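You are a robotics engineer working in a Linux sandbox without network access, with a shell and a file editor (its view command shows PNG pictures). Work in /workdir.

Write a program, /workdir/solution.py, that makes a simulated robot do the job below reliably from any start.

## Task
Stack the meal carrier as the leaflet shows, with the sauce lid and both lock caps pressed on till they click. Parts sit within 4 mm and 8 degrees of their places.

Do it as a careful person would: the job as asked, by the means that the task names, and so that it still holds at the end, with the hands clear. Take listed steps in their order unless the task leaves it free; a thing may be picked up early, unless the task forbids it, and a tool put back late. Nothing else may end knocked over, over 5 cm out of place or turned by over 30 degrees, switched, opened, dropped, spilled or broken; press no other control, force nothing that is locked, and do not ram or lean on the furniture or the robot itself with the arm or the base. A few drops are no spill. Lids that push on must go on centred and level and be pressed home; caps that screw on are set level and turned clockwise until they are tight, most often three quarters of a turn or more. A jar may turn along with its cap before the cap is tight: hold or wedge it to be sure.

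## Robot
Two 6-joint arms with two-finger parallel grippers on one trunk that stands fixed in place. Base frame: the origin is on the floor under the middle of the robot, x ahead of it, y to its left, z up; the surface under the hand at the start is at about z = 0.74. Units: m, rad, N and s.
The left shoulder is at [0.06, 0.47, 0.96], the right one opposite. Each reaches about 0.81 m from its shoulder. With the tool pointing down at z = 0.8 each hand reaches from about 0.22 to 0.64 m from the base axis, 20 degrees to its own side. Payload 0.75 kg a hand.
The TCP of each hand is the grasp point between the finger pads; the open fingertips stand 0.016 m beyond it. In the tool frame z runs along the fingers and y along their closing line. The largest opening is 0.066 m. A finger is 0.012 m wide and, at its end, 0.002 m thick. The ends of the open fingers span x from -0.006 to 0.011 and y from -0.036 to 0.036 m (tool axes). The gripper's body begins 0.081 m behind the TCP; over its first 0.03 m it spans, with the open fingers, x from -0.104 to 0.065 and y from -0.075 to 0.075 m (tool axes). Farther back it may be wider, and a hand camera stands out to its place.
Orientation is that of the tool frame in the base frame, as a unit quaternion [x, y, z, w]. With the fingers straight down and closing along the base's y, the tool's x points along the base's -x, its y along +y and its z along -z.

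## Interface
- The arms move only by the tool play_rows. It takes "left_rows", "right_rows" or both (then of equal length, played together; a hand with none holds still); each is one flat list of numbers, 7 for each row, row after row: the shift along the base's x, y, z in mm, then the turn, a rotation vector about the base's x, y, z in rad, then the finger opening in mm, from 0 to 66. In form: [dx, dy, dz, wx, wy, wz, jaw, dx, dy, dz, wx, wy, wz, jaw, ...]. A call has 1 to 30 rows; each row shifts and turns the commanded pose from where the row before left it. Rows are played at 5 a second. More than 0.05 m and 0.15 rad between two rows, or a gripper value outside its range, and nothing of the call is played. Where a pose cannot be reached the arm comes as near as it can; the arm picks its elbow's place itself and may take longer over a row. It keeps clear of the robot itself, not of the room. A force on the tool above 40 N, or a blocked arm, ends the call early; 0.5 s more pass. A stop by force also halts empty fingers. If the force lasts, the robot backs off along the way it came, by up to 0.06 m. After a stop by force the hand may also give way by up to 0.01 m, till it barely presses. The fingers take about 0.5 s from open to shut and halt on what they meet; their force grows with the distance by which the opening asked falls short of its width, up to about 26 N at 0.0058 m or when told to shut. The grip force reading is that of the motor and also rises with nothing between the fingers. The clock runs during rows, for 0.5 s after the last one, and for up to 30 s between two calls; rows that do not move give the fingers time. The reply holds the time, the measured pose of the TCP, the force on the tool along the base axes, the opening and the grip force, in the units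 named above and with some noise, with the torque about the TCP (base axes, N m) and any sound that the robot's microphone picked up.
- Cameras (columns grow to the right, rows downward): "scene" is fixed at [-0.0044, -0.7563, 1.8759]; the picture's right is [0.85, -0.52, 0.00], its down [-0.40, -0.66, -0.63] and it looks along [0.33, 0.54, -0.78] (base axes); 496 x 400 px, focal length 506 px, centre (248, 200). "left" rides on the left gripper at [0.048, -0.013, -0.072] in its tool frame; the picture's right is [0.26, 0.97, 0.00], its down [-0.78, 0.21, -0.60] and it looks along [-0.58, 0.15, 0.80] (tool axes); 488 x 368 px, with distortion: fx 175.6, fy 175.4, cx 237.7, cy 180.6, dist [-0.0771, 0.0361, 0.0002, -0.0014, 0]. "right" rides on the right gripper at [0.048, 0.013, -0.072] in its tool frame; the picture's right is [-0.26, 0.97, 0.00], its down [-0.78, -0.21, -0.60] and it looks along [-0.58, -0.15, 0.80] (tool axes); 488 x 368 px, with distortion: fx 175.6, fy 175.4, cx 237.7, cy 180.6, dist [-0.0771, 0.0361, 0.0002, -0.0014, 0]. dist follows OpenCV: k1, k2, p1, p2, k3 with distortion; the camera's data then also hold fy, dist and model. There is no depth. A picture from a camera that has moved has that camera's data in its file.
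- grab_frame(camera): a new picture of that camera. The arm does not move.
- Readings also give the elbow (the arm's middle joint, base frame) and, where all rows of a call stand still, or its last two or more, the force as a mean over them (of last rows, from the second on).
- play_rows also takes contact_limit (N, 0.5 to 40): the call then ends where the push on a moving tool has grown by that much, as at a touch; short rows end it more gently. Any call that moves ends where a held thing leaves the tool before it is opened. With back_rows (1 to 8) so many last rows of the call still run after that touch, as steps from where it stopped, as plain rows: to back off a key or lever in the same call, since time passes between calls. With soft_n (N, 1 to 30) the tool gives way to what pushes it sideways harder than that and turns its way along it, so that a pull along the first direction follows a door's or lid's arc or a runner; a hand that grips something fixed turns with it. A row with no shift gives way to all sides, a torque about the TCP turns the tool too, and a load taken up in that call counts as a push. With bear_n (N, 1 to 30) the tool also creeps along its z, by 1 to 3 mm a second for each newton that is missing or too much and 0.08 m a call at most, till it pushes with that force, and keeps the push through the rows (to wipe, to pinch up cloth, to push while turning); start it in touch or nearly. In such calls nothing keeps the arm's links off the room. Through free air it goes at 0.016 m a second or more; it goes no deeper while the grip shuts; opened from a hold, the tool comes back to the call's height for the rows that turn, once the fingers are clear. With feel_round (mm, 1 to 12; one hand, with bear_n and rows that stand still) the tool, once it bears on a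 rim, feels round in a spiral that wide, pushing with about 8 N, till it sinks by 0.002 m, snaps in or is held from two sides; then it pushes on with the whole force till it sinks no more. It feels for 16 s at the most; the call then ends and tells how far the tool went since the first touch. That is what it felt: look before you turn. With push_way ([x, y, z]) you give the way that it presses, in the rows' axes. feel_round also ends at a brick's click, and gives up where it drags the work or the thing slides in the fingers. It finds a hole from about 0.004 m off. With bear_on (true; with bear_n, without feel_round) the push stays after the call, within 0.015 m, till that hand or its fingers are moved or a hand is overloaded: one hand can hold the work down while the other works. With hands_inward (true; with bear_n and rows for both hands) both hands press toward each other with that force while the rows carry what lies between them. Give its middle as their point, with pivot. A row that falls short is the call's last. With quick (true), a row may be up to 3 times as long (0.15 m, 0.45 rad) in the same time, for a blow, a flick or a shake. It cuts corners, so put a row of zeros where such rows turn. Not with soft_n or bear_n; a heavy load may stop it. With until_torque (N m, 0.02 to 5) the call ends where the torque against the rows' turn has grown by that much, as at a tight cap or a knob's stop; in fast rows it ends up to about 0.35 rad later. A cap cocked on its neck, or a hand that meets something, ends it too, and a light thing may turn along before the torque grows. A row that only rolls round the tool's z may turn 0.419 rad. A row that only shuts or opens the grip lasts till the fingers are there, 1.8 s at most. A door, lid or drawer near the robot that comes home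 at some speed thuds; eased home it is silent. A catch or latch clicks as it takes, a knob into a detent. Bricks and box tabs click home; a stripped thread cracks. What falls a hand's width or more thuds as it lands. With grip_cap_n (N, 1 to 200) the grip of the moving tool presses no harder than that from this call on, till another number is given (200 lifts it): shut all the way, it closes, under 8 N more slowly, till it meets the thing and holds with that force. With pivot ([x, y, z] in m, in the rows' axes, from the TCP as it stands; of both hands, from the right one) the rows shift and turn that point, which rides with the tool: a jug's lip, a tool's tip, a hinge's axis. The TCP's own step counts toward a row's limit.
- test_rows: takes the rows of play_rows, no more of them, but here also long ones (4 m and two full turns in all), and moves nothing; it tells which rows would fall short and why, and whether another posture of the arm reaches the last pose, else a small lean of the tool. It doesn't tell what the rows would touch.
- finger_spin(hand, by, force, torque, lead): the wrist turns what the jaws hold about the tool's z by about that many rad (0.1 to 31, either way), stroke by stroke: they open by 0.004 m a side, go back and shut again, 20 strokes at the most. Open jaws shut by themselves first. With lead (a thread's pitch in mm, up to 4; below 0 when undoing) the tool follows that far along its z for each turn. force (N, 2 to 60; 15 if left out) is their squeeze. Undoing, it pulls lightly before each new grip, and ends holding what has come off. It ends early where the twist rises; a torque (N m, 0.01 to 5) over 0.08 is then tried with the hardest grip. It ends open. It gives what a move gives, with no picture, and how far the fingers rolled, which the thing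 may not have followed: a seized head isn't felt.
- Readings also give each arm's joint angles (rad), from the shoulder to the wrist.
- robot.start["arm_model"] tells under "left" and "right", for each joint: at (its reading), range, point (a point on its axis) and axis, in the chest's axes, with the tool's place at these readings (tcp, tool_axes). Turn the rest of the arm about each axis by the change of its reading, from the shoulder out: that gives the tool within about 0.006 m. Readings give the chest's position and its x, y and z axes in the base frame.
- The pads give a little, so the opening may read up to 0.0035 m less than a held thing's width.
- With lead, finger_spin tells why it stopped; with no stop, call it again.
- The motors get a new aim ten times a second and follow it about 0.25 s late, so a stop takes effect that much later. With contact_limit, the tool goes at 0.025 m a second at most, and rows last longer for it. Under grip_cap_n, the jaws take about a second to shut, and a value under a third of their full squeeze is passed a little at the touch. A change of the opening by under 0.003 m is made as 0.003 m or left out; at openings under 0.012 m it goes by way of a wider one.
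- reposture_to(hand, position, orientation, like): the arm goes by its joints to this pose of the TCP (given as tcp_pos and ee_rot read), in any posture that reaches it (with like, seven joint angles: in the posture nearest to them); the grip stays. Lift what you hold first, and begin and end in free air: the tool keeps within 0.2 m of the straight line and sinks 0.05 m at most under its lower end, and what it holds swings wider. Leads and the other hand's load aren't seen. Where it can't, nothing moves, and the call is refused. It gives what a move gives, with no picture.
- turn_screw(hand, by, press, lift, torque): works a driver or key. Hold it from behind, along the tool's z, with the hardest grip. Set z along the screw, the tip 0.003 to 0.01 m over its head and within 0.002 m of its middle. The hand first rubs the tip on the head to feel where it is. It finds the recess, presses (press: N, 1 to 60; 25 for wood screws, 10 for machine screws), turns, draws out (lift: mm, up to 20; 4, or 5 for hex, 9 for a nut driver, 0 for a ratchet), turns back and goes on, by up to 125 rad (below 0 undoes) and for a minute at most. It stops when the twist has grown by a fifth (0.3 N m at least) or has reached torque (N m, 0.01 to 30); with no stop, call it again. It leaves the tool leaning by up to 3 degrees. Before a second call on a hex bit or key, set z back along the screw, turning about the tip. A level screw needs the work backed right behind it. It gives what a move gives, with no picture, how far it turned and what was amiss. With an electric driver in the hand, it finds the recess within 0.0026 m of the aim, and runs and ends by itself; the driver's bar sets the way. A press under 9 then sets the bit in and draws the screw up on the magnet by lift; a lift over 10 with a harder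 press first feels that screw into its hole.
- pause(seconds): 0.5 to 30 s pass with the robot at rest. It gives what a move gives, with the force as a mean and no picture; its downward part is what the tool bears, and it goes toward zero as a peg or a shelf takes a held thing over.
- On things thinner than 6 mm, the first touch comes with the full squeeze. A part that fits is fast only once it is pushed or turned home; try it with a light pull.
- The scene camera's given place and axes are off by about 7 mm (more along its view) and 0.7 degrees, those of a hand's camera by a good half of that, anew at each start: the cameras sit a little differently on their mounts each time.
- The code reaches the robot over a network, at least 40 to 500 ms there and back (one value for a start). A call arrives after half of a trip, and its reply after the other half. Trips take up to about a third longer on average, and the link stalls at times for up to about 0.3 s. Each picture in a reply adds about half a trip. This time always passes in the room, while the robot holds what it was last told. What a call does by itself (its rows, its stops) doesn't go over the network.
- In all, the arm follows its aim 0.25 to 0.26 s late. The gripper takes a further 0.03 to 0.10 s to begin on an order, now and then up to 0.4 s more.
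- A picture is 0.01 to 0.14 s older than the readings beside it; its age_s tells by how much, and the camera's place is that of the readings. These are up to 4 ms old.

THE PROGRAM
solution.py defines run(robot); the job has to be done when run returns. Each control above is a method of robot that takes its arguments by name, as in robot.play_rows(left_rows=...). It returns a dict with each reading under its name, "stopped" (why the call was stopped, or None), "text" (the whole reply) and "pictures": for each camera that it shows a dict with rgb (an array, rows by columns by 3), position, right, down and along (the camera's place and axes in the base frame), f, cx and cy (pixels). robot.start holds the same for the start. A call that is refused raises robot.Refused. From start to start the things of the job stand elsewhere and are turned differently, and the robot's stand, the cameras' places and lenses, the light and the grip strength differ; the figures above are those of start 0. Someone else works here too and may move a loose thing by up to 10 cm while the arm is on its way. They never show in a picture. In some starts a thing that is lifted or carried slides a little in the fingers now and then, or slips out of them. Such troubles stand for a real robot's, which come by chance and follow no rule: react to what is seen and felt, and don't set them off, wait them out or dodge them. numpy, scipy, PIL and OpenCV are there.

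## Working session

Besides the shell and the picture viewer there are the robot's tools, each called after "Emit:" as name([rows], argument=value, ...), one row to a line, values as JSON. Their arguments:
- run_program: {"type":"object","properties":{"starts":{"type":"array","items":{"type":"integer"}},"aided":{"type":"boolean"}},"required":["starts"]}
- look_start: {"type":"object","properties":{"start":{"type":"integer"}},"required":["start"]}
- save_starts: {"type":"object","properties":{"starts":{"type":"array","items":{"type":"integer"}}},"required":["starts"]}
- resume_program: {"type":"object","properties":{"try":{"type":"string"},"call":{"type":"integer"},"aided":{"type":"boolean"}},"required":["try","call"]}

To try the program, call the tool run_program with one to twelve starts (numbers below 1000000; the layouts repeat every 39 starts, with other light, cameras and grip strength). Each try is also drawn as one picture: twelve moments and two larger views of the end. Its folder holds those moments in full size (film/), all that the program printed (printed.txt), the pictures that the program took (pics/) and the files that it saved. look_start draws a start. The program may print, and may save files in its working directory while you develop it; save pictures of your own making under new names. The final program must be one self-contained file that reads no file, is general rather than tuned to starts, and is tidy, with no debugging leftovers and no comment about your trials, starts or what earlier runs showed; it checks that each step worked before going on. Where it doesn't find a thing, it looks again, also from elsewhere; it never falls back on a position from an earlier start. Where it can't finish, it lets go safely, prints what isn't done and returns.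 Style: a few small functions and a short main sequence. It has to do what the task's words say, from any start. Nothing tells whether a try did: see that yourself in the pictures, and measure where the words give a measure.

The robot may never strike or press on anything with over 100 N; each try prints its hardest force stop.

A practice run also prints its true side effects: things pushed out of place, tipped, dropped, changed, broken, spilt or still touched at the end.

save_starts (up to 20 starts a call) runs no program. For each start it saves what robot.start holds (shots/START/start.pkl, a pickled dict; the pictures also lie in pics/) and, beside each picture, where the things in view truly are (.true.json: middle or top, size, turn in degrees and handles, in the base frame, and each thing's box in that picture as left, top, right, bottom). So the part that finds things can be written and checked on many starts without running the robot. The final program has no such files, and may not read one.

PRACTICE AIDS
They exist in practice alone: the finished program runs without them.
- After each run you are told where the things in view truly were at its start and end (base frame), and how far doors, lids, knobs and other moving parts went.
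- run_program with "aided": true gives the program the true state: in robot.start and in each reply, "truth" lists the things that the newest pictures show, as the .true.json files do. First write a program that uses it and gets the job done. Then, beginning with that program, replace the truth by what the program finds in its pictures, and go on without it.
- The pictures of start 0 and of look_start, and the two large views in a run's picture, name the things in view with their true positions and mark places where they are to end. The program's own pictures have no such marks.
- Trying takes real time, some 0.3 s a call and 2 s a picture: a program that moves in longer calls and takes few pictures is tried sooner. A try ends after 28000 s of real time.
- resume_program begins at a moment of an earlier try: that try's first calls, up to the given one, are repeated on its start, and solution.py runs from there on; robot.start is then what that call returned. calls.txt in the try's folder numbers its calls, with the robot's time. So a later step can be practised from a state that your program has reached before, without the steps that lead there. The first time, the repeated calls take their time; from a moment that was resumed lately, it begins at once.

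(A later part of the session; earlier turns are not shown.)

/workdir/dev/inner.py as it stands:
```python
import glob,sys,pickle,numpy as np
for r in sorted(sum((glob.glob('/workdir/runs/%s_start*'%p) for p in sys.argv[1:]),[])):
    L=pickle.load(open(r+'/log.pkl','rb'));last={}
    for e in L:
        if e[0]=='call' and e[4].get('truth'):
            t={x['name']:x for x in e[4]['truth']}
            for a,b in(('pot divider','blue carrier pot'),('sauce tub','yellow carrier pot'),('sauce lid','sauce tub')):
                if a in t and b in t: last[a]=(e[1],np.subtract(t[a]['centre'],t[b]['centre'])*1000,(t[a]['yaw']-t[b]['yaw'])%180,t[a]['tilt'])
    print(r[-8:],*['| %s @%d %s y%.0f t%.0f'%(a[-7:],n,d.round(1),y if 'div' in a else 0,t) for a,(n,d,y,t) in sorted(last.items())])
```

```bash
cd /workdir && cat src/4_arm.py src/6_planner.py
```

```text
# ---------------------------------------------------------------- the arms

UPPER, FOREARM, HAND, CRANK = 0.30584, 0.3, 0.2, 0.1958
ARM_DOUBT = np.r_[np.array([1, 0.6, 0.6, 3, 2.5, 3]) * DEG, np.full(3, 5 * MM)]
WOBBLE = np.array([0.12, 0.12, 0.12, 0.25, 0.25, 0.25]) * DEG


class Linkage:
    """An arm's kinematics, with estimated errors of its joints and of its shoulder's place."""

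    def __init__(self, belief, side):
        self.belief, self.side, self.sign = belief, side, -1 if side == "left" else 1
        self.shoulder = np.array([0.06, -0.47 * self.sign, 0.96])
        self.error = np.zeros(15)    # lasting joint errors, shoulder, passing joint errors
        self.slot = belief.enrol(self, np.r_[ARM_DOUBT, WOBBLE])
        self.q = self.settled = np.zeros(6)
        gaze = about(2, (90 + 14.9 * self.sign) * DEG) @ about(0, -36.66 * DEG)
        self.camera = Body(belief, shift(0.0484, 0.0128 * self.sign, -0.0722) @ gaze, doubt(0.4, 0.4, 3.5, 3.5), self)

    def links(self, q, true=True):
        """The frames of the six joints and of the tool, as they truly are or as the robot reads them."""
        q = (q + true * (self.error[:6] + self.error[9:])) * [self.sign, 1, 1, self.sign, 1, self.sign]
        waist = shift(*self.shoulder + true * self.error[6:9]) @ about(2, q[..., 0])
        upper = waist @ about(1, q[..., 1])
        fore = upper @ shift(0.0595, 0, 0.3) @ about(1, q[..., 2])
        wrist = fore @ shift(z=FOREARM) @ about(2, q[..., 3])
        bend = wrist @ about(1, q[..., 4])
        roll = bend @ about(2, q[..., 5])
        return waist, upper, fore, wrist, bend, roll, roll @ shift(z=HAND)

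    def pose(self):
        return self.links(self.q)[-1]

    def camera_at(self, q):
        return self.links(q)[-1] @ self.camera.local

    def joints(self, T):
        """The readings at which the tool truly has the poses T; not a number where out of reach."""
        w = T[..., :3, 3] - HAND * T[..., :3, 2] - self.shoulder - self.error[6:9]
        cos = (size(w) ** 2 - UPPER ** 2 - FOREARM ** 2) / (2 * UPPER * FOREARM)
        bend = np.arccos(np.where(cos < 1.03, cos.clip(-1, 0.99), np.nan))
        waist = np.arctan2(w[..., 1], w[..., 0])
        lean = np.arctan2(size(w[..., :2]), w[..., 2]) - np.arctan2(np.sin(bend), UPPER / FOREARM + np.cos(bend))
        M = about(1, -lean - bend) @ about(2, -waist) @ T
        q = np.stack([waist, lean - CRANK, bend + CRANK, np.arctan2(M[..., 1, 2], M[..., 0, 2]), tilt_of(M),
                      np.arctan2(M[..., 2, 1], -M[..., 2, 0])], -1)
        return q * [self.sign, 1, 1, self.sign, 1, self.sign] - self.error[:6] - self.error[9:]

    def axes(self):
        """The step of the world that a unit turn of each joint stands for."""
        frames = self.links(self.q)
        return np.array([adjoint(T)[:, axis] * (self.sign if axis == 2 else 1)
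                         for T, axis in zip(frames, (2, 1, 1, 2, 1, 2))]).T

    def jacobian(self):
        J, axes = np.zeros((6, len(self.belief.cov))), self.axes()
        J[:, self.slot] = np.hstack([axes, np.eye(6)[:, 3:], axes])
        return J

    def correct(self, step):
        self.error = self.error + step

    def settle(self):
        """Forget the passing errors, the more the farther the arm has gone."""
        keep = np.exp(-size(self.q - self.settled) / 0.6)
        self.settled = self.q
        self.error[9:] *= keep
        self.belief.fade(slice(self.slot.start + 9, self.slot.stop), keep, np.diag(WOBBLE ** 2) * (1 - keep ** 2))

    def read(self, reply):
        """Take the joint readings, refined by the finer reading of the tool's position."""
        self.q = np.delete(reply[self.side + "_joint angles"], 2)
        self.width, self.bearing = reply[self.side + "_grip_width"], reply[self.side + "_contact_force"][2]
        tcp = self.links(self.q + np.vstack([np.zeros(6), np.eye(6) * 1e-5]), False)[-1][:, :3, 3]
        J = (tcp[1:] - tcp[0]).T * 1e5
        self.q = self.q + J.T @ np.linalg.solve(J @ J.T + 0.01 * np.eye(3), reply[self.side + "_tcp_pos"] - tcp[0])


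STIFFNESS = np.array([43, 265, 227, 10.4, 37, 10.4])     # of the joints, in N m / rad
FRICTION = np.array([2, 14, 7, 1.5, 2, 1.5]) * 1e-3      # by how much a moving joint trails its aim
SAG = np.array([0, 22, 5, 0, 0, 0]) * 1e-3
LOWEST = np.array([-2.2, -1.2, CRANK + 0.2, -2.6, 0.19, -2.87])
HIGHEST = np.array([2.2, 1.205, 2.7, 2.6, 2.08, 2.87])


class Trouble(Exception):
    """A step did not work out. `lost` is a part that has to be found again, beside the one in work."""

    def __init__(self, reason, lost=None):
        super().__init__(reason)
        self.lost = lost


class Arm(Linkage):
    """Moves one arm, making up for the sag and the friction of its joints."""

    def __init__(self, robot, belief, side, pair):
        super().__init__(belief, side)
        self.robot, self.pair, self.jaw, self.held, self.heard = robot, pair, 66, None, ""
        self.read(robot.start)
        self.sag, self.aim = SAG.copy(), self.q - SAG

    def strain(self, q):
        """The cost of postures: it rises toward the joints' limits and is infinite beyond them."""
        room = np.minimum(q - LOWEST, HIGHEST - q)
        return np.where(room > 0, np.exp(-abs(room) / 0.17), np.inf).sum(-1) * 2

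    def play(self, aims, rest=1, **options):
        """Send joint aims as rows. Tells whether all of them were played."""
        aims = [self.aim, *aims]
        T = self.links(np.array(aims + aims[-1:] * rest), False)[-1]
        rows = np.c_[np.diff(T[:, :3, 3], axis=0) / MM, turn_of(T[1:] @ inv(T[:-1])), np.full(len(T) - 1, self.jaw)]
        self.aim = aims[-1]
        for chunk in np.array_split(rows, (len(rows) + 29) // 30):
            try:
                reply = self.robot.play_rows(**{self.side + "_rows": chunk.ravel().tolist()}, **options)
            except self.robot.Refused:
                self.aim = self.q - self.sag
                raise Trouble("the robot refused the move") from None
            for arm in self.pair:    # an arm at rest creeps, too
                arm.read(reply)
            self.heard += str(reply.get("heard", ""))
            if reply["stopped"] or "out of reach" in reply["text"]:
                self.sag, self.aim = SAG.copy(), self.q - SAG
                if self.held and "left the tool" in str(reply["stopped"]):
                    T = self.held.pose()
                    self.held.reset(shift(z=TABLE - T[2, 3]) @ T, doubt(5, 5, 10, 10))
                    self.held = None
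                    raise Trouble("it slipped out of the fingers")
                return False
        return True

    def follow(self, path, stride=0.045, touching=False, **options):
        """Go through these joint readings, at most `stride` metres a row."""
        aims, last, lead = [self.aim], self.q, self.aim - self.q + self.sag
        for q in path:
            moving = abs(q - last) > 0.0006
            lead = np.where(moving, np.sign(q - last) * FRICTION, lead)
            aim, last = np.where(moving | (len(path) > 1), q - self.sag + lead, aims[-1]), q
            T = self.links(np.linspace(aims[-1], aim, 21), False)[-1]
            shifts, turns = size(np.diff(T[:, :3, 3], axis=0)), size(turn_of(T[1:] @ inv(T[:-1])))
            rows = 20 * max(shifts.max() / stride, turns.max() / 0.14)
            aims += list(np.linspace(aims[-1], aim, int(rows) + 2)[1:])
        played = self.play(aims[1:], **options)
        if played and not touching:
            self.sag += np.where(moving, 0.6 * (self.q - last), 0)
        return played

    def line(self, T, stride=0.015, partly=False, **options):
        """Take the tool straight to the pose T or, if `partly` will do, as far toward it as it reaches."""
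        start = self.pose()
        shares = spread(0, 1, stride / (size(T[:3, 3] - start[:3, 3]) + 1e-9))[1:, None]
        poses = pose(turn=shares * turn_of(T @ inv(start))) @ start
        poses[:, :3, 3] = start[:3, 3] + shares * (T[:3, 3] - start[:3, 3])
        path = self.joints(poses)
        sound = np.logical_and.accumulate((abs(np.diff(np.vstack([self.q, path]), axis=0)) < 1).all(1))
        if not sound[0 if partly else -1]:
            raise Trouble("out of reach")
        return self.follow(path[sound], **options)

    def tool_jacobian(self):
        """How the tool turns and how its tip shifts with each joint."""
        return adjoint(shift(*-self.pose()[:3, 3])) @ self.axes()

    def home_in(self, T, tolerance):
        """Nudge the tool to the pose T, sparing the two joints that stick the most, unless it comes to bear."""
        weights = 1 / np.array([0.008, 0.008, 0.006, 0.0003, 0.0003, 0.001])
        for slack in np.linspace(1, 2.4, 13):
            error = np.r_[turn_of(T @ inv(self.pose())), T[:3, 3] - self.pose()[:3, 3]]
            if size(error * [0.03, 0.03, 0.04, 1, 1, tolerance / 0.003]) < tolerance * slack or self.bearing > 14:
                break
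            J, choices = self.tool_jacobian() * weights[:, None], []
            for spared, cost in (([1, 2], 0), ([2], 4), ([1], 5), ([], 9)):
                step = np.linalg.pinv(J * ~np.isin(range(6), spared), 1e-9) @ (error * weights)
                choices.append((cost + size(J @ step - error * weights) ** 2 + size(step / 0.1) ** 2, step))
            self.follow([self.q + min(choices, key=lambda choice: choice[0])[1].clip(-0.2, 0.2)])

    def press(self, T, force):
        """Go toward the pose T, and push down with this force on arriving there."""
        q = self.joints(T)
        if np.isnan(q).any():
            raise Trouble("out of reach")
        push = -force * self.tool_jacobian()[5] / STIFFNESS
        aim = q - self.sag + push + np.clip(push + q - self.q, -FRICTION, FRICTION)
        self.play(list(np.linspace(self.aim, aim, 6)[1:]), rest=2)

    def grip(self, jaw):
        self.jaw = jaw
        self.play([], rest=3)


# ---------------------------------------------------------------- finding room for the arms

SLEEVE = Tube(32, 0, 0, 300, step=16).skin
BACK = shift(z=-0.07)       # from a grip, back along the fingers
LIFT = shift(z=0.04)


def arm_skin(arm, q, hand):
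    """Points on the hand (given in the tool's frame) and on the forearm, for the joint readings q."""
    frames = arm.links(q)
    return np.concatenate([carry(frames[-1], hand), carry(frames[2], SLEEVE)], axis=-2)


def loaded_hand(arm):
    """Points on the gripper and on what it holds, in the tool's frame."""
    hand = hand_shape(round(arm.width / MM if arm.held else arm.jaw)).skin
    return np.vstack([hand, carry(arm.held.local, arm.held.shape.skin[::2])]) if arm.held else hand


class Room:
    """What an arm has to keep clear of: some points, the table, the trunk and the unseen far corner."""

    def __init__(self, clouds):
        self.tree = cKDTree(np.vstack(clouds), balanced_tree=False, compact_nodes=False)

    def gaps(self, points):
        x, y, z = np.moveaxis(points, -1, 0)
        return np.min([self.tree.query(points, distance_upper_bound=0.035)[0].clip(None, 0.035), z - TABLE,
                       np.maximum(x - 0.12, np.maximum(z - 1, abs(y) - 0.25)), np.maximum(0.72 - x, y + 0.58)], axis=0)

    def crowding(self, arm, q, opening):
        """The cost of how near things come at these postures; fingertips may come nearer than the rest."""
        hand = hand_shape(opening).skin
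        hand = hand[hand[:, 2] < 0.008]
        leeway = np.r_[np.interp(hand[:, 2], [-0.06, 0], [1, 1.7]), np.ones(len(SLEEVE))]
        gap = (self.gaps(arm_skin(arm, q, hand)) * leeway).min()
        return 8 * max(0, 1 - gap / 0.022) ** 2 if gap > 0.0065 else np.inf

    def passable(self, arm, hand, ends, gaps, margin):
        """Whether the way between two postures keeps the margin, or at least gains room away from its ends."""
        travel = size(np.diff(arm_skin(arm, np.linspace(*ends, 5), hand[::40]), axis=0)).sum(0).max()
        shares = spread(0, 1, 0.012 / (travel + 1e-9))
        need = np.minimum(gaps[0] + 0.1 * travel * shares, gaps[1] + 0.1 * travel * (1 - shares)).clip(None, margin)
        q = ends[0] + shares[:, None] * (ends[1] - ends[0])
        if arm.held:
            tilts = tilt_of(arm.links(q)[-1] @ arm.held.local)
            if tilts.max() > max(tilts[[0, -1]]) + 20 * DEG:
                return False
        return all((self.gaps(arm_skin(arm, q[i::4], hand)).min(1) > need[i::4] - 0.003).all()
                   for i in range(min(4, len(q))))

    def route(self, arm, goal, margin):
        """Postures that lead to the goal, by a lazily checked road map. None if there are none."""
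        hand, ends = loaded_hand(arm), np.array([arm.q, goal])
        gaps = self.gaps(arm_skin(arm, ends, hand)).min(1)
        if self.passable(arm, hand, ends, gaps, margin):
            return [goal]
        nodes = waypoints(arm, ends)
        room = self.gaps(arm_skin(arm, nodes, hand[::3])).min(1)
        nodes, gaps = np.vstack([ends, nodes[room > margin]]), np.r_[gaps, room[room > margin]]
        lengths, checked = size((nodes[:, None] - nodes) * [1, 1.2, 0.8, 0.4, 0.4, 0.3]) + 0.05, set()
        for _ in range(200):
            before, path = dijkstra(lengths, indices=0, return_predecessors=True)[1], [1]
            if before[1] < 0:
                return None
            while path[0]:
                path.insert(0, before[path[0]])
            for edge in zip(path, path[1:]):
                if edge not in checked and not self.passable(arm, hand, nodes[[*edge]], gaps[[*edge]], margin):
                    lengths[edge] = np.inf
                    break
                checked.add(edge)
            else:
                return list(nodes[path[1:]])
        return None


def waypoints(arm, ends, count=90):
    """Postures above, and a little beside, the direct way between two postures."""
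    T = arm.links(ends[0] + DICE.uniform(-0.5, 1.5, (600, 1)).clip(0, 1) * (ends[1] - ends[0]))[-1]
    inward = unit((arm.shoulder - T[:, :3, 3]) * [1, 1, 0]) * DICE.uniform(0, 0.15, (600, 1))
    aside = (inward + DICE.normal(0, 0.04, (600, 3))) * DICE.uniform(-0.3, 1, (600, 1)).clip(0)
    T[:, :3, 3] += aside + DICE.uniform(0, 0.27, (600, 1)) * [0, 0, 1]
    q = arm.joints(T)
    return q[np.isfinite(arm.strain(q)) & (T[:, 2, 3] < 1.12)][:count]


def cheapest(costs, extra):
    """The index with the least cost plus extra cost, where the extra is dear to work out and never negative."""
    best, least = None, np.inf
    for index in zip(*np.unravel_index(np.argsort(costs, axis=None), costs.shape)):
        if not costs[index] < least:
            break
        total = costs[index] + extra(*index)
        if total < least:
            best, least = index, total
    return best


def effort(arm, T):
    """The cost of runs of tool poses (along the last axis but two) for the arm, from its joints and its tilt."""
    q = arm.joints(T)
    unbroken = (abs(np.diff(q, axis=-2)) < 1.2).all((-1, -2))
    return np.where(unbroken, arm.strain(q).max(-1), np.inf) + (tilt_of(-T[..., 0, :, :]) / (42 * DEG)) ** 2


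Plan = namedtuple("Plan", "arm grip reach course")


def choose(arms, world, part, courses, prices=0):
    """The best free arm and grip to take the part with, and the best of the courses (runs of its poses) to give it."""
    in_the_way = [arm_skin(arm, arm.q, loaded_hand(arm)) for arm in arms if arm.held]
    arms, grips, leans = [arm for arm in arms if not arm.held], part.hold.grips, part.hold.leans
    takes = part.pose() @ grips[:, None] @ leans
    takes = np.stack([takes, takes @ BACK @ shift(z=0.035), takes @ BACK, LIFT @ takes], axis=2)
    cocked = abs((part.pose() @ grips)[:, None, 2, 1]) / (4 * DEG)
    tips = carry(part.pose() @ grips, np.array([[2.5, side * part.hold.opening, 16] for side in (-0.5, 0.5)]) * MM)
    astride = np.ptp(world.boarded(part, tips), axis=1)[:, None]     # fingers on two levels can flip a flat part
    taking = np.array([effort(arm, takes) + size(turn_of(leans)) / (2 * DEG) + cocked + 4 * astride for arm in arms])
    costs = taking.min(-1)[:, None] + np.zeros((len(courses), 1)) + prices

    def puts(course, grip):
        T = courses[course] @ grips[grip]
        return np.concatenate([T, T[..., -1:, :, :] @ np.array([BACK @ shift(z=0.035), BACK])], axis=-3)

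    for a, grip in zip(*np.nonzero(np.isfinite(taking.min(-1)))):
        costs[a, :, grip] += effort(arms[a], puts(slice(None), grip)) if cocked[grip] < 5 else np.inf
    rooms = [Room([other.skin() for other in world.others()] + in_the_way),
             Room([other.skin() for other in world.others(part)])]
    known = {}

    def crowding(a, stage, T):
        key = a, stage, (T[[0, -1]].round(3) + 0.0).tobytes()
        if key not in known:
            known[key] = rooms[stage].crowding(arms[a], arms[a].joints(T), part.hold.opening)
        return known[key]

    def extra(a, course, grip):
        first = crowding(a, 0, takes[grip, taking[a, grip].argmin(), :3])
        return first if first == np.inf else first + crowding(a, 1, puts(course, grip))

    best = cheapest(costs, extra)
    if best is None:
        return None
    a, course, grip = best
    return Plan(arms[a], grips[grip], grips[grip] @ leans[taking[a, grip].argmin()], course)


def vantage(arm, room, points, screens, ranges, shun):
    """A posture in which the arm's camera sees the points, if it can from another side than the places to shun."""
    spot = (points.min(0) + points.max(0)) / 2
    bearing, dip, distance, roll = (grid.ravel() for grid in np.meshgrid(
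        np.arange(0, 360, 20) * DEG, np.array([25, 38, 51, 64, 77]) * DEG, ranges, np.array([0, 140, 180, 220]) * DEG))
    sights = shift(*spot) @ about(2, bearing) @ about(1, 90 * DEG + dip) @ shift(z=-distance)
    q = arm.joints(sights @ about(2, roll) @ about(1, 9 * DEG) @ shift(*-arm.camera.local[:3, 3]))
    costs = arm.strain(q) + ((dip - 46 * DEG) / (25 * DEG)) ** 2 + (distance - ranges[0]) / 0.06 + np.sin(roll) ** 2
    costs += DICE.uniform(0, 0.4, len(costs)) + 0.5 * (size(q - arm.q) > 0.1)
    for place in shun:
        costs += 4 * (sights[:, :3, 2] @ unit(spot - place)).clip(0) ** 2

    def extra(i):
        if room.gaps(arm_skin(arm, q[i], hand_shape(66).skin)).min() < 0.026:
            return np.inf
        hidden = [solid.hides(carry(inv(T), points), carry(inv(T), sights[i, None, :3, 3])[0])
                  for shape, T in screens for solid in shape.solids]
        return 5 * np.any(hidden, axis=0).mean() if hidden else 0

    best = cheapest(costs, extra)
    return None if best is None else q[best]
```

Emit:
run_program(starts=[372,382,362,375,377,380,381,383,384], aided=true)

```text
start 372: the program ran to its end; ended at 939 s after 530 calls; force stops 0; side effects: none; picture: runs/037_start372/film.png
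truly, at the start (base frame, m): carrier frame middle [0.563, -0.053, 0.839], turned -80.0 degrees; blue carrier pot middle [0.35, 0.144, 0.767], turned -88.0 degrees; yellow carrier pot middle [0.511, 0.182, 0.767], turned -91.0 degrees; red carrier pot middle [0.327, 0.354, 0.767], turned -149.0 degrees; carrier lid middle [0.312, -0.232, 0.748], turned -79.0 degrees; carrier lid middle [0.471, -0.247, 0.748], turned 71.0 degrees; carrier lid middle [0.291, -0.391, 0.748], turned -86.0 degrees; pot divider middle [0.642, -0.44, 0.766], turned -97.0 degrees; sauce tub middle [0.283, -0.503, 0.754], turned 3.0 degrees; carrier handle middle [0.311, -0.056, 0.762], turned -118.0 degrees; sauce lid middle [0.589, -0.373, 0.754], turned -11.0 degrees; lock cap middle [0.62, -0.206, 0.75], turned 61.0 degrees; lock cap middle [0.47, -0.437, 0.75], turned 11.0 degrees; drying board middle [0.592, -0.434, 0.751], turned -97.0 degrees
truly, at the end (base frame, m): carrier frame middle [0.333, 0.005, 0.839], turned 15.0 degrees; blue carrier pot middle [0.334, 0.004, 0.772], turned -165.0 degrees; yellow carrier pot middle [0.333, 0.004, 0.829], turned -165.0 degrees; red carrier pot middle [0.334, 0.005, 0.886], turned 16.0 degrees; carrier lid middle [0.335, 0.004, 0.794], turned -153.0 degrees; carrier lid middle [0.334, 0.004, 0.908], turned 26.0 degrees; carrier lid middle [0.332, 0.004, 0.851], turned -155.0 degrees; carrier handle middle [0.333, 0.005, 0.938], turned 15.0 degrees; lock cap middle [0.402, 0.023, 0.935], turned 38.0 degrees; lock cap middle [0.265, -0.014, 0.935], turned 163.0 degrees; drying board middle [0.588, -0.434, 0.751], turned -96.0 degrees; white pizza box lid flap middle [0.4, -0.725, 0.741], turned to 0.0 degrees (shut 90.0, open 0.0)
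truly, parts that move: white pizza box lid flap turns from 90 (shut) to 0 (open) degrees: 0 at the start, 0 to 0 on the way, 0 at the end; white pizza box right lid wing turns from 90 (shut) to 0 (open) degrees: 0 at the start, 0 to 0 on the way, 0 at the end; white pizza box left lid wing turns from 90 (shut) to 0 (open) degrees: 0 at the start, 0 to 0 on the way, 0 at the end; white pizza box lid turns from 90 (shut) to 0 (open) degrees: 0 at the start, 0 to 0 on the way, 0 at the end
red pot: it is not where it was
red pot: it slipped out of the fingers

start 382: the program ran to its end; ended at 1288 s after 638 calls; force stops 1, the hardest at 45 N; side effects: none; picture: runs/037_start382/film.png
truly, at the start (base frame, m): carrier frame middle [0.51, -0.01, 0.839], turned -90.0 degrees; blue carrier pot middle [0.445, 0.183, 0.767], turned -86.0 degrees; yellow carrier pot middle [0.629, 0.233, 0.767], turned 62.0 degrees; red carrier pot middle [0.366, 0.378, 0.767], turned 171.0 degrees; carrier lid middle [0.337, -0.174, 0.748], turned -82.0 degrees; carrier lid middle [0.578, -0.185, 0.748], turned 16.0 degrees; carrier lid middle [0.383, -0.425, 0.748], turned -2.0 degrees; pot divider middle [0.623, -0.398, 0.766], turned -90.0 degrees; sauce tub middle [0.385, 0.051, 0.754], turned 85.0 degrees; carrier handle middle [0.303, 0.046, 0.762], turned -79.0 degrees; sauce lid middle [0.666, -0.362, 0.751], turned 97.0 degrees; lock cap middle [0.638, -0.037, 0.75], turned -21.0 degrees; lock cap middle [0.553, -0.328, 0.759], turned -47.0 degrees; drying board middle [0.573, -0.398, 0.751], turned -90.0 degrees
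truly, at the end (base frame, m): carrier frame middle [0.318, 0.005, 0.839], turned -37.0 degrees; blue carrier pot middle [0.319, 0.006, 0.772], turned 143.0 degrees; yellow carrier pot middle [0.319, 0.006, 0.829], turned -37.0 degrees; red carrier pot middle [0.319, 0.005, 0.886], turned -37.0 degrees; carrier lid middle [0.32, 0.006, 0.851], turned -59.0 degrees; carrier lid middle [0.32, 0.005, 0.908], turned 57.0 degrees; carrier lid middle [0.319, 0.005, 0.794], turned -173.0 degrees; carrier handle middle [0.319, 0.005, 0.938], turned -37.0 degrees; lock cap middle [0.262, 0.048, 0.935], turned -29.0 degrees; lock cap middle [0.375, -0.038, 0.935], turned -25.0 degrees; drying board middle [0.573, -0.398, 0.751], turned -90.0 degrees; white pizza box lid flap middle [0.45, -0.675, 0.741], turned to 0.0 degrees (shut 90.0, open 0.0)
truly, parts that move: white pizza box lid flap turns from 90 (shut) to 0 (open) degrees: 0 at the start, 0 to 0 on the way, 0 at the end; white pizza box right lid wing turns from 90 (shut) to 0 (open) degrees: 0 at the start, 0 to 0 on the way, 0 at the end; white pizza box lid turns from 90 (shut) to 0 (open) degrees: 0 at the start, 0 to 0 on the way, 0 at the end; white pizza box left lid wing turns from 90 (shut) to 0 (open) degrees: 0 at the start, 0 to 0 on the way, 0 at the end

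start 362: the program ran to its end; ended at 884 s after 529 calls; force stops 0; side effects: none; picture: runs/037_start362/film.png
truly, at the start (base frame, m): carrier frame middle [0.604, 0.109, 0.839], turned -178.0 degrees; blue carrier pot middle [0.358, 0.287, 0.767], turned -104.0 degrees; yellow carrier pot middle [0.616, 0.306, 0.767], turned 18.0 degrees; red carrier pot middle [0.431, 0.484, 0.767], turned 169.0 degrees; carrier lid middle [0.372, -0.156, 0.748], turned -84.0 degrees; carrier lid middle [0.523, -0.088, 0.748], turned -89.0 degrees; carrier lid middle [0.358, -0.376, 0.748], turned 27.0 degrees; pot divider middle [0.585, -0.26, 0.766], turned -90.0 degrees; sauce tub middle [0.467, 0.044, 0.754], turned 116.0 degrees; carrier handle middle [0.37, 0.087, 0.762], turned -82.0 degrees; sauce lid middle [0.485, -0.34, 0.753], turned 104.0 degrees; lock cap middle [0.699, -0.193, 0.75], turned 36.0 degrees; lock cap middle [0.643, -0.129, 0.75], turned -108.0 degrees; drying board middle [0.535, -0.26, 0.751], turned -90.0 degrees
truly, at the end (base frame, m): carrier frame middle [0.31, 0.01, 0.839], turned -158.0 degrees; blue carrier pot middle [0.312, 0.01, 0.772], turned 22.0 degrees; yellow carrier pot middle [0.311, 0.009, 0.829], turned 22.0 degrees; red carrier pot middle [0.31, 0.01, 0.886], turned -159.0 degrees; carrier lid middle [0.31, 0.009, 0.851], turned -104.0 degrees; carrier lid middle [0.311, 0.01, 0.908], turned -54.0 degrees; carrier lid middle [0.312, 0.01, 0.794], turned -42.0 degrees; carrier handle middle [0.31, 0.01, 0.938], turned -158.0 degrees; lock cap middle [0.376, 0.036, 0.935], turned 149.0 degrees; lock cap middle [0.244, -0.016, 0.935], turned -88.0 degrees; white pizza box lid flap middle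 [0.45, -0.575, 0.741], turned to 0.0 degrees (shut 90.0, open 0.0); white pizza box left lid wing middle [0.354, -0.672, 0.741], turned to 0.0 degrees (shut 90.0, open 0.0); white pizza box lid middle [0.45, -0.676, 0.741], turned to 0.0 degrees (shut 90.0, open 0.0); drying board middle [0.534, -0.26, 0.751], turned -90.0 degrees
truly, parts that move: white pizza box lid flap turns from 90 (shut) to 0 (open) degrees: 0 at the start, 0 to 0 on the way, 0 at the end; white pizza box left lid wing turns from 90 (shut) to 0 (open) degrees: 0 at the start, 0 to 0 on the way, 0 at the end; white pizza box lid turns from 90 (shut) to 0 (open) degrees: 0 at the start, 0 to 0 on the way, 0 at the end; white pizza box right lid wing turns from 90 (shut) to 0 (open) degrees: 0 at the start, 0 to 0 on the way, 0 at the end

start 375: the program ran to its end; ended at 1135 s after 640 calls; force stops 0; side effects: none; picture: runs/037_start375/film.png
truly, at the start (base frame, m): carrier frame middle [0.581, 0.096, 0.839], turned -175.0 degrees; blue carrier pot middle [0.354, 0.287, 0.767], turned -111.0 degrees; yellow carrier pot middle [0.551, 0.307, 0.767], turned -97.0 degrees; red carrier pot middle [0.504, 0.511, 0.767], turned 143.0 degrees; carrier lid middle [0.401, -0.099, 0.748], turned 94.0 degrees; carrier lid middle [0.563, -0.064, 0.748], turned 81.0 degrees; carrier lid middle [0.342, -0.274, 0.748], turned -104.0 degrees; pot divider middle [0.585, -0.26, 0.766], turned -90.0 degrees; sauce tub middle [0.707, -0.164, 0.754], turned 167.0 degrees; carrier handle middle [0.413, 0.077, 0.762], turned -84.0 degrees; sauce lid middle [0.555, -0.43, 0.745], turned 157.0 degrees; lock cap middle [0.467, -0.273, 0.759], turned 66.0 degrees; lock cap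 middle [0.375, -0.379, 0.75], turned 59.0 degrees; drying board middle [0.535, -0.26, 0.751], turned -90.0 degrees
truly, at the end (base frame, m): carrier frame middle [0.302, -0.009, 0.839], turned -162.0 degrees; blue carrier pot middle [0.302, -0.009, 0.772], turned 18.0 degrees; yellow carrier pot middle [0.301, -0.01, 0.829], turned -162.0 degrees; red carrier pot middle [0.302, -0.01, 0.886], turned 18.0 degrees; carrier lid middle [0.303, -0.009, 0.794], turned -111.0 degrees; carrier lid middle [0.301, -0.011, 0.851], turned 129.0 degrees; carrier lid middle [0.302, -0.009, 0.908], turned -176.0 degrees; carrier handle middle [0.301, -0.01, 0.938], turned -162.0 degrees; lock cap middle [0.234, -0.031, 0.935], turned -95.0 degrees; white pizza box lid flap middle [0.45, -0.575, 0.741], turned to 0.0 degrees (shut 90.0, open 0.0); white pizza box left lid wing middle [0.354, -0.672, 0.741], turned to 0.0 degrees (shut 90.0, open 0.0); white pizza box lid middle [0.45, -0.675, 0.741], turned to 0.0 degrees (shut 90.0, open 0.0); drying board middle [0.533, -0.26, 0.751], turned -90.0 degrees
truly, parts that move: white pizza box lid flap turns from 90 (shut) to 0 (open) degrees: 0 at the start, 0 to 0 on the way, 0 at the end; white pizza box left lid wing turns from 90 (shut) to 0 (open) degrees: 0 at the start, 0 to 0 on the way, 0 at the end; white pizza box lid turns from 90 (shut) to 0 (open) degrees: 0 at the start, 0 to 0 on the way, 0 at the end; white pizza box right lid wing turns from 90 (shut) to 0 (open) degrees: 0 at the start, 0 to 0 on the way, 0 at the end
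lid: it slipped out of the fingers
blue pot: it slipped out of the fingers

start 377: the program ran to its end; ended at 1152 s after 535 calls; force stops 0; side effects: none; picture: runs/037_start377/film.png
truly, at the start (base frame, m): carrier frame middle [0.539, -0.052, 0.839], turned 81.0 degrees; blue carrier pot middle [0.328, 0.116, 0.767], turned -84.0 degrees; yellow carrier pot middle [0.563, 0.141, 0.767], turned 167.0 degrees; red carrier pot middle [0.399, 0.334, 0.767], turned 46.0 degrees; carrier lid middle [0.288, -0.152, 0.748], turned -85.0 degrees; carrier lid middle [0.583, -0.264, 0.748], turned 84.0 degrees; carrier lid middle [0.369, -0.387, 0.748], turned -75.0 degrees; pot divider middle [0.614, -0.444, 0.766], turned -89.0 degrees; sauce tub middle [0.468, -0.186, 0.754], turned -19.0 degrees; carrier handle middle [0.406, -0.118, 0.762], turned -90.0 degrees; sauce lid middle [0.294, -0.514, 0.745], turned -110.0 degrees; lock cap middle [0.49, -0.581, 0.75], turned 75.0 degrees; lock cap middle [0.524, -0.511, 0.759], turned -49.0 degrees
truly, at the end (base frame, m): carrier frame middle [0.32, -0.001, 0.839], turned 162.0 degrees; blue carrier pot middle [0.32, -0.002, 0.772], turned -18.0 degrees; yellow carrier pot middle [0.319, -0.002, 0.829], turned 162.0 degrees; red carrier pot middle [0.32, -0.002, 0.886], turned 162.0 degrees; carrier lid middle [0.321, -0.002, 0.794], turned 2.0 degrees; carrier lid middle [0.32, -0.002, 0.908], turned 156.0 degrees; carrier lid middle [0.319, -0.002, 0.851], turned -48.0 degrees; carrier handle middle [0.32, -0.001, 0.938], turned -18.0 degrees; lock cap middle [0.252, 0.021, 0.935], turned 10.0 degrees; lock cap middle [0.387, -0.023, 0.935], turned -118.0 degrees; drying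 board middle [0.563, -0.445, 0.751], turned -89.0 degrees; white pizza box lid flap middle [0.4, -0.725, 0.741], turned to 0.0 degrees (shut 90.0, open 0.0)
truly, parts that move: white pizza box lid flap turns from 90 (shut) to 0 (open) degrees: 0 at the start, 0 to 0 on the way, 0 at the end; white pizza box right lid wing turns from 90 (shut) to 0 (open) degrees: 0 at the start, 0 to 0 on the way, 0 at the end; white pizza box left lid wing turns from 90 (shut) to 0 (open) degrees: 0 at the start, 0 to 0 on the way, 0 at the end; white pizza box lid turns from 90 (shut) to 0 (open) degrees: 0 at the start, 0 to 0 on the way, 0 at the end
blue pot: it is not where it was

start 380: the program ran to its end; ended at 1038 s after 578 calls; force stops 0; side effects: none; picture: runs/037_start380/film.png
truly, at the start (base frame, m): carrier frame middle [0.465, -0.063, 0.839], turned -95.0 degrees; blue carrier pot middle [0.353, 0.127, 0.767], turned -92.0 degrees; yellow carrier pot middle [0.539, 0.145, 0.767], turned -71.0 degrees; red carrier pot middle [0.352, 0.352, 0.767], turned -163.0 degrees; carrier lid middle [0.282, -0.129, 0.748], turned 175.0 degrees; carrier lid middle [0.499, -0.235, 0.748], turned -91.0 degrees; carrier lid middle [0.299, -0.452, 0.748], turned 178.0 degrees; pot divider middle [0.519, -0.399, 0.766], turned -94.0 degrees; sauce tub middle [0.404, -0.347, 0.763], turned 100.0 degrees; carrier handle middle [0.592, -0.069, 0.762], turned -106.0 degrees; sauce lid middle [0.606, -0.229, 0.745], turned -148.0 degrees; lock cap middle [0.632, -0.339, 0.75], turned -132.0 degrees; lock cap middle [0.679, -0.398, 0.75], turned 139.0 degrees; drying board middle [0.469, -0.396, 0.751], turned -94.0 degrees; meal carrier leaflet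 middle [0.767, -0.055, 0.873], turned -90.0 degrees
truly, at the end (base frame, m): carrier frame middle [0.317, 0.015, 0.839], turned -37.0 degrees; blue carrier pot middle [0.317, 0.014, 0.772], turned 143.0 degrees; yellow carrier pot middle [0.317, 0.014, 0.829], turned 143.0 degrees; red carrier pot middle [0.318, 0.016, 0.886], turned -37.0 degrees; carrier lid middle [0.317, 0.014, 0.851], turned 92.0 degrees; carrier lid middle [0.318, 0.017, 0.908], turned -128.0 degrees; carrier lid middle [0.318, 0.015, 0.794], turned 126.0 degrees; carrier handle middle [0.318, 0.015, 0.938], turned -37.0 degrees; lock cap middle [0.26, 0.058, 0.935], turned -168.0 degrees; lock cap middle [0.374, -0.027, 0.935], turned -138.0 degrees; drying board middle [0.469, -0.396, 0.751], turned -94.0 degrees; white pizza box lid flap middle [0.4, -0.725, 0.741], turned to 0.0 degrees (shut 90.0, open 0.0)
truly, parts that move: white pizza box lid flap turns from 90 (shut) to 0 (open) degrees: 0 at the start, 0 to 0 on the way, 0 at the end; white pizza box right lid wing turns from 90 (shut) to 0 (open) degrees: 0 at the start, 0 to 0 on the way, 0 at the end; white pizza box left lid wing turns from 90 (shut) to 0 (open) degrees: 0 at the start, 0 to 0 on the way, 0 at the end; white pizza box lid turns from 90 (shut) to 0 (open) degrees: 0 at the start, 0 to 0 on the way, 0 at the end
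blue pot: it is not where it was

start 381: the program ran to its end; ended at 1006 s after 583 calls; force stops 0; side effects: none; picture: runs/037_start381/film.png
truly, at the start (base frame, m): carrier frame middle [0.507, -0.013, 0.839], turned 2.0 degrees; blue carrier pot middle [0.334, 0.193, 0.767], turned -85.0 degrees; yellow carrier pot middle [0.555, 0.162, 0.767], turned -97.0 degrees; red carrier pot middle [0.414, 0.386, 0.767], turned 2.0 degrees; carrier lid middle [0.348, -0.197, 0.748], turned -92.0 degrees; carrier lid middle [0.533, -0.193, 0.748], turned -99.0 degrees; carrier lid middle [0.349, -0.333, 0.748], turned -89.0 degrees; pot divider middle [0.585, -0.36, 0.766], turned -90.0 degrees; sauce tub middle [0.748, -0.249, 0.754], turned 8.0 degrees; carrier handle middle [0.314, -0.017, 0.762], turned 102.0 degrees; sauce lid middle [0.651, -0.199, 0.745], turned 164.0 degrees; lock cap middle [0.442, -0.311, 0.75], turned 59.0 degrees; lock cap middle [0.389, -0.101, 0.75], turned -66.0 degrees; drying board middle [0.535, -0.36, 0.751], turned -90.0 degrees
truly, at the end (base frame, m): carrier frame middle [0.314, -0.002, 0.839], turned -2.0 degrees; blue carrier pot middle [0.315, -0.003, 0.772], turned -2.0 degrees; yellow carrier pot middle [0.315, -0.002, 0.829], turned 178.0 degrees; red carrier pot middle [0.314, -0.002, 0.886], turned 179.0 degrees; carrier lid middle [0.315, -0.001, 0.851], turned -151.0 degrees; carrier lid middle [0.314, -0.001, 0.908], turned -40.0 degrees; carrier lid middle [0.315, -0.003, 0.794], turned -180.0 degrees; carrier handle middle [0.314, -0.003, 0.938], turned 178.0 degrees; lock cap middle [0.243, 0.0, 0.935], turned 28.0 degrees; lock cap middle [0.385, -0.004, 0.935], turned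 -173.0 degrees; drying board middle [0.534, -0.36, 0.751], turned -90.0 degrees; white pizza box lid flap middle [0.45, -0.675, 0.741], turned to 0.0 degrees (shut 90.0, open 0.0)
truly, parts that move: white pizza box lid flap turns from 90 (shut) to 0 (open) degrees: 0 at the start, 0 to 0 on the way, 0 at the end; white pizza box right lid wing turns from 90 (shut) to 0 (open) degrees: 0 at the start, 0 to 0 on the way, 0 at the end; white pizza box left lid wing turns from 90 (shut) to 0 (open) degrees: 0 at the start, 0 to 0 on the way, 0 at the end; white pizza box lid turns from 90 (shut) to 0 (open) degrees: 0 at the start, 0 to 0 on the way, 0 at the end

start 383: the program ran to its end; ended at 989 s after 519 calls; force stops 0; side effects: none; picture: runs/037_start383/film.png
truly, at the start (base frame, m): carrier frame middle [0.55, -0.003, 0.839], turned 2.0 degrees; blue carrier pot middle [0.344, 0.218, 0.767], turned -91.0 degrees; yellow carrier pot middle [0.543, 0.162, 0.767], turned -13.0 degrees; red carrier pot middle [0.519, 0.389, 0.767], turned -6.0 degrees; carrier lid middle [0.454, -0.155, 0.748], turned 10.0 degrees; carrier lid middle [0.612, -0.205, 0.748], turned 77.0 degrees; carrier lid middle [0.355, -0.313, 0.748], turned -89.0 degrees; pot divider middle [0.592, -0.372, 0.766], turned -90.0 degrees; sauce tub middle [0.464, -0.363, 0.763], turned -65.0 degrees; carrier handle middle [0.341, -0.001, 0.762], turned -85.0 degrees; sauce lid middle [0.331, -0.486, 0.745], turned -160.0 degrees; lock cap middle [0.519, -0.504, 0.75], turned -180.0 degrees; lock cap middle [0.693, -0.45, 0.75], turned -78.0 degrees; drying board middle [0.542, -0.372, 0.751], turned -90.0 degrees
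truly, at the end (base frame, m): carrier frame middle [0.319, -0.007, 0.839], turned -5.0 degrees; blue carrier pot middle [0.32, -0.008, 0.772], turned -5.0 degrees; yellow carrier pot middle [0.32, -0.006, 0.829], turned -5.0 degrees; red carrier pot middle [0.318, -0.008, 0.886], turned -5.0 degrees; carrier lid middle [0.318, -0.008, 0.908], turned -10.0 degrees; carrier lid middle [0.32, -0.006, 0.851], turned 102.0 degrees; carrier lid middle [0.319, -0.008, 0.794], turned 177.0 degrees; carrier handle middle [0.32, -0.007, 0.938], turned 176.0 degrees; lock cap middle [0.39, -0.013, 0.935], turned -79.0 degrees; lock cap middle [0.248, -0.002, 0.935], turned -36.0 degrees; drying board middle [0.54, -0.372, 0.751], turned -90.0 degrees; white pizza box lid flap middle [0.45, -0.675, 0.741], turned to 0.0 degrees (shut 90.0, open 0.0)
truly, parts that move: white pizza box lid flap turns from 90 (shut) to 0 (open) degrees: 0 at the start, 0 to 0 on the way, 0 at the end; white pizza box right lid wing turns from 90 (shut) to 0 (open) degrees: 0 at the start, 0 to 0 on the way, 0 at the end; white pizza box lid turns from 90 (shut) to 0 (open) degrees: 0 at the start, 0 to 0 on the way, 0 at the end; white pizza box left lid wing turns from 90 (shut) to 0 (open) degrees: 0 at the start, 0 to 0 on the way, 0 at the end

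start 384: the program ran to its end; ended at 1987 s after 876 calls; force stops 0; side effects: none; picture: runs/037_start384/film.png
truly, at the start (base frame, m): carrier frame middle [0.468, 0.141, 0.839], turned -96.0 degrees; blue carrier pot middle [0.316, 0.41, 0.767], turned -87.0 degrees; yellow carrier pot middle [0.541, 0.331, 0.767], turned 11.0 degrees; red carrier pot middle [0.503, 0.518, 0.767], turned -115.0 degrees; carrier lid middle [0.343, -0.05, 0.748], turned -88.0 degrees; carrier lid middle [0.54, -0.046, 0.748], turned 95.0 degrees; carrier lid middle [0.3, -0.271, 0.748], turned 21.0 degrees; pot divider middle [0.523, -0.228, 0.766], turned -91.0 degrees; sauce tub middle [0.631, 0.074, 0.754], turned -120.0 degrees; carrier handle middle [0.298, 0.145, 0.762], turned 135.0 degrees; sauce lid middle [0.652, -0.146, 0.745], turned -77.0 degrees; lock cap middle [0.411, -0.232, 0.759], turned -20.0 degrees; lock cap middle [0.66, -0.215, 0.75], turned 161.0 degrees; white pizza box lid middle [0.4, -0.626, 0.741], turned to 0.0 degrees (shut 90.0, open 0.0); white pizza box back wall middle [0.4, -0.731, 0.741], turned to -0.0 degrees (shut 90.0, open 0.0); white pizza box left lid wing middle [0.304, -0.622, 0.741], turned to 0.0 degrees (shut 90.0, open 0.0)
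truly, at the end (base frame, m): carrier frame middle [0.308, -0.008, 0.839], turned -153.0 degrees; blue carrier pot middle [0.309, -0.009, 0.772], turned 27.0 degrees; yellow carrier pot middle [0.309, -0.009, 0.829], turned 27.0 degrees; red carrier pot middle [0.309, -0.009, 0.886], turned -153.0 degrees; carrier lid middle [0.309, -0.009, 0.851], turned -153.0 degrees; carrier lid middle [0.309, -0.009, 0.908], turned 152.0 degrees; carrier lid middle [0.309, -0.008, 0.794], turned -42.0 degrees; carrier handle middle [0.478, 0.406, 0.762], turned -180.0 degrees; lock cap middle [0.41, -0.232, 0.759], turned -20.0 degrees; lock cap middle [0.66, -0.215, 0.75], turned 161.0 degrees; white pizza box lid flap middle [0.4, -0.525, 0.741], turned to 0.0 degrees (shut 90.0, open 0.0); white pizza box left lid wing middle [0.304, -0.622, 0.741], turned to 0.0 degrees (shut 90.0, open 0.0); white pizza box lid middle [0.4, -0.626, 0.741], turned to 0.0 degrees (shut 90.0, open 0.0); white pizza box right lid wing middle [0.495, -0.622, 0.741], turned to 0.0 degrees (shut 90.0, open 0.0); drying board middle [0.472, -0.227, 0.751], turned -92.0 degrees; white pizza box left back ear middle [0.294, -0.732, 0.741], turned to 0.0 degrees (shut 90.0, open 0.0)
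truly, parts that move: white pizza box lid turns from 90 (shut) to 0 (open) degrees: 0 at the start, 0 to 0 on the way, 0 at the end; white pizza box back wall turns from 90 (shut) to 0 (open) degrees: -0 at the start, -0 to -0 on the way, -0 at the end; white pizza box left lid wing turns from 90 (shut) to 0 (open) degrees: 0 at the start, 0 to 0 on the way, 0 at the end; white pizza box left back ear turns from 90 (shut) to 0 (open) degrees: 0 at the start, 0 to 0 on the way, 0 at the end; white pizza box lid flap turns from 90 (shut) to 0 (open) degrees: 0 at the start, 0 to 0 on the way, 0 at the end; white pizza box right lid wing turns from 90 (shut) to 0 (open) degrees: 0 at the start, 0 to 0 on the way, 0 at the end
frame: it is not where it was
sauce tub: it cannot be reached
sauce tub: it cannot be reached
sauce tub: it cannot be reached
sauce tub: it cannot be reached
sauce tub: it cannot be reached
frame: gave up on the sauce tub
sauce tub: it cannot be reached
sauce tub: it cannot be reached
sauce tub: it cannot be reached
sauce tub: it cannot be reached
sauce tub: it cannot be reached
frame: gave up on the sauce tub
sauce tub: it cannot be reached
sauce tub: it cannot be reached
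sauce tub: it cannot be reached
sauce tub: it cannot be reached
sauce tub: it cannot be reached
frame: gave up on the sauce tub
sauce tub: it cannot be reached
sauce tub: it cannot be reached
sauce tub: it cannot be reached
sauce tub: it cannot be reached
sauce tub: it cannot be reached
frame: gave up on the sauce tub
blue pot: gave up on the frame
sauce tub: it cannot be reached
sauce tub: it cannot be reached
sauce tub: it cannot be reached
sauce tub: it cannot be reached
sauce tub: it cannot be reached
frame: gave up on the sauce tub
sauce tub: it cannot be reached
sauce tub: it cannot be reached
sauce tub: it cannot be reached
sauce tub: it cannot be reached
sauce tub: it cannot be reached
frame: gave up on the sauce tub
sauce tub: it cannot be reached
sauce tub: it cannot be reached
sauce tub: it cannot be reached
sauce tub: it cannot be reached
sauce tub: it cannot be reached
frame: gave up on the sauce tub
handle: no grip suits its place
handle: no grip suits its place
handle: no grip suits its place
handle: it slipped out of the fingers
handle: no grip suits its place
Stopped: gave up on the handle. Not stacked: handle, lock cap, lock cap.
```

```bash
cd /workdir && python dev/inner.py 037; for r in runs/037_*; do echo $r $(grep -c snap $r/log.txt); done; cat dev/lg.sh; grep -n "Trouble\|TROUBLE\|trouble" runs/037_start384/log.txt | head -20
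```

```text
start362 | divider @529 [-1.  0. -7.] y90 t0 | uce lid @529 [ 0.  0. 13.] y0 t0 | uce tub @529 [  0.  -1. -10.] y0 t0
start372 | divider @530 [ 0.  0. -7.] y90 t0 | uce lid @530 [ 0.  0. 13.] y0 t0 | uce tub @530 [  0.   0. -10.] y0 t0
start375 | divider @640 [ 0.  0. -7.] y90 t0 | uce lid @640 [ 0.  0. 13.] y0 t0 | uce tub @640 [  1.   0. -10.] y0 t0
start377 | divider @535 [ 1.  1. -7.] y90 t0 | uce lid @535 [ 0.  0. 13.] y0 t0 | uce tub @535 [  0.   0. -10.] y0 t0
start380 | divider @578 [ 1.  1. -7.] y90 t0 | uce lid @578 [ 0.  0. 13.] y0 t0 | uce tub @578 [  0.   1. -10.] y0 t0
start381 | divider @583 [ 0.  1. -7.] y90 t0 | uce lid @583 [ 0.  0. 13.] y0 t0 | uce tub @583 [  1.   1. -10.] y0 t0
start382 | divider @638 [ 1.  1. -7.] y90 t0 | uce lid @638 [ 0.  0. 13.] y0 t0 | uce tub @638 [  0.  -1. -10.] y0 t0
start383 | divider @519 [-1.  0. -7.] y90 t0 | uce lid @519 [ 0.  0. 13.] y0 t0 | uce tub @519 [  0.   0. -10.] y0 t0
start384 | divider @876 [ 1.  0. -7.] y90 t0 | uce lid @876 [ 0.  0. 13.] y0 t0 | uce tub @876 [  0.   0. -10.] y0 t0
runs/037_start362 3
runs/037_start372 3
runs/037_start375 3
runs/037_start377 3
runs/037_start380 3
runs/037_start381 3
runs/037_start382 3
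runs/037_start383 3
runs/037_start384 1
#!/bin/sh
# lg.sh run from to
awk -v a=$2 -v b=$3 '$1>=a && $1<=b' /workdir/runs/$1/log.txt | sed -e 's/ | unseen.*//' -e 's/moved \[[^]]*\] //' -e 's/  */ /g' -e 's/play_rows stopped: //' | cut -c1-${4:-170}
```

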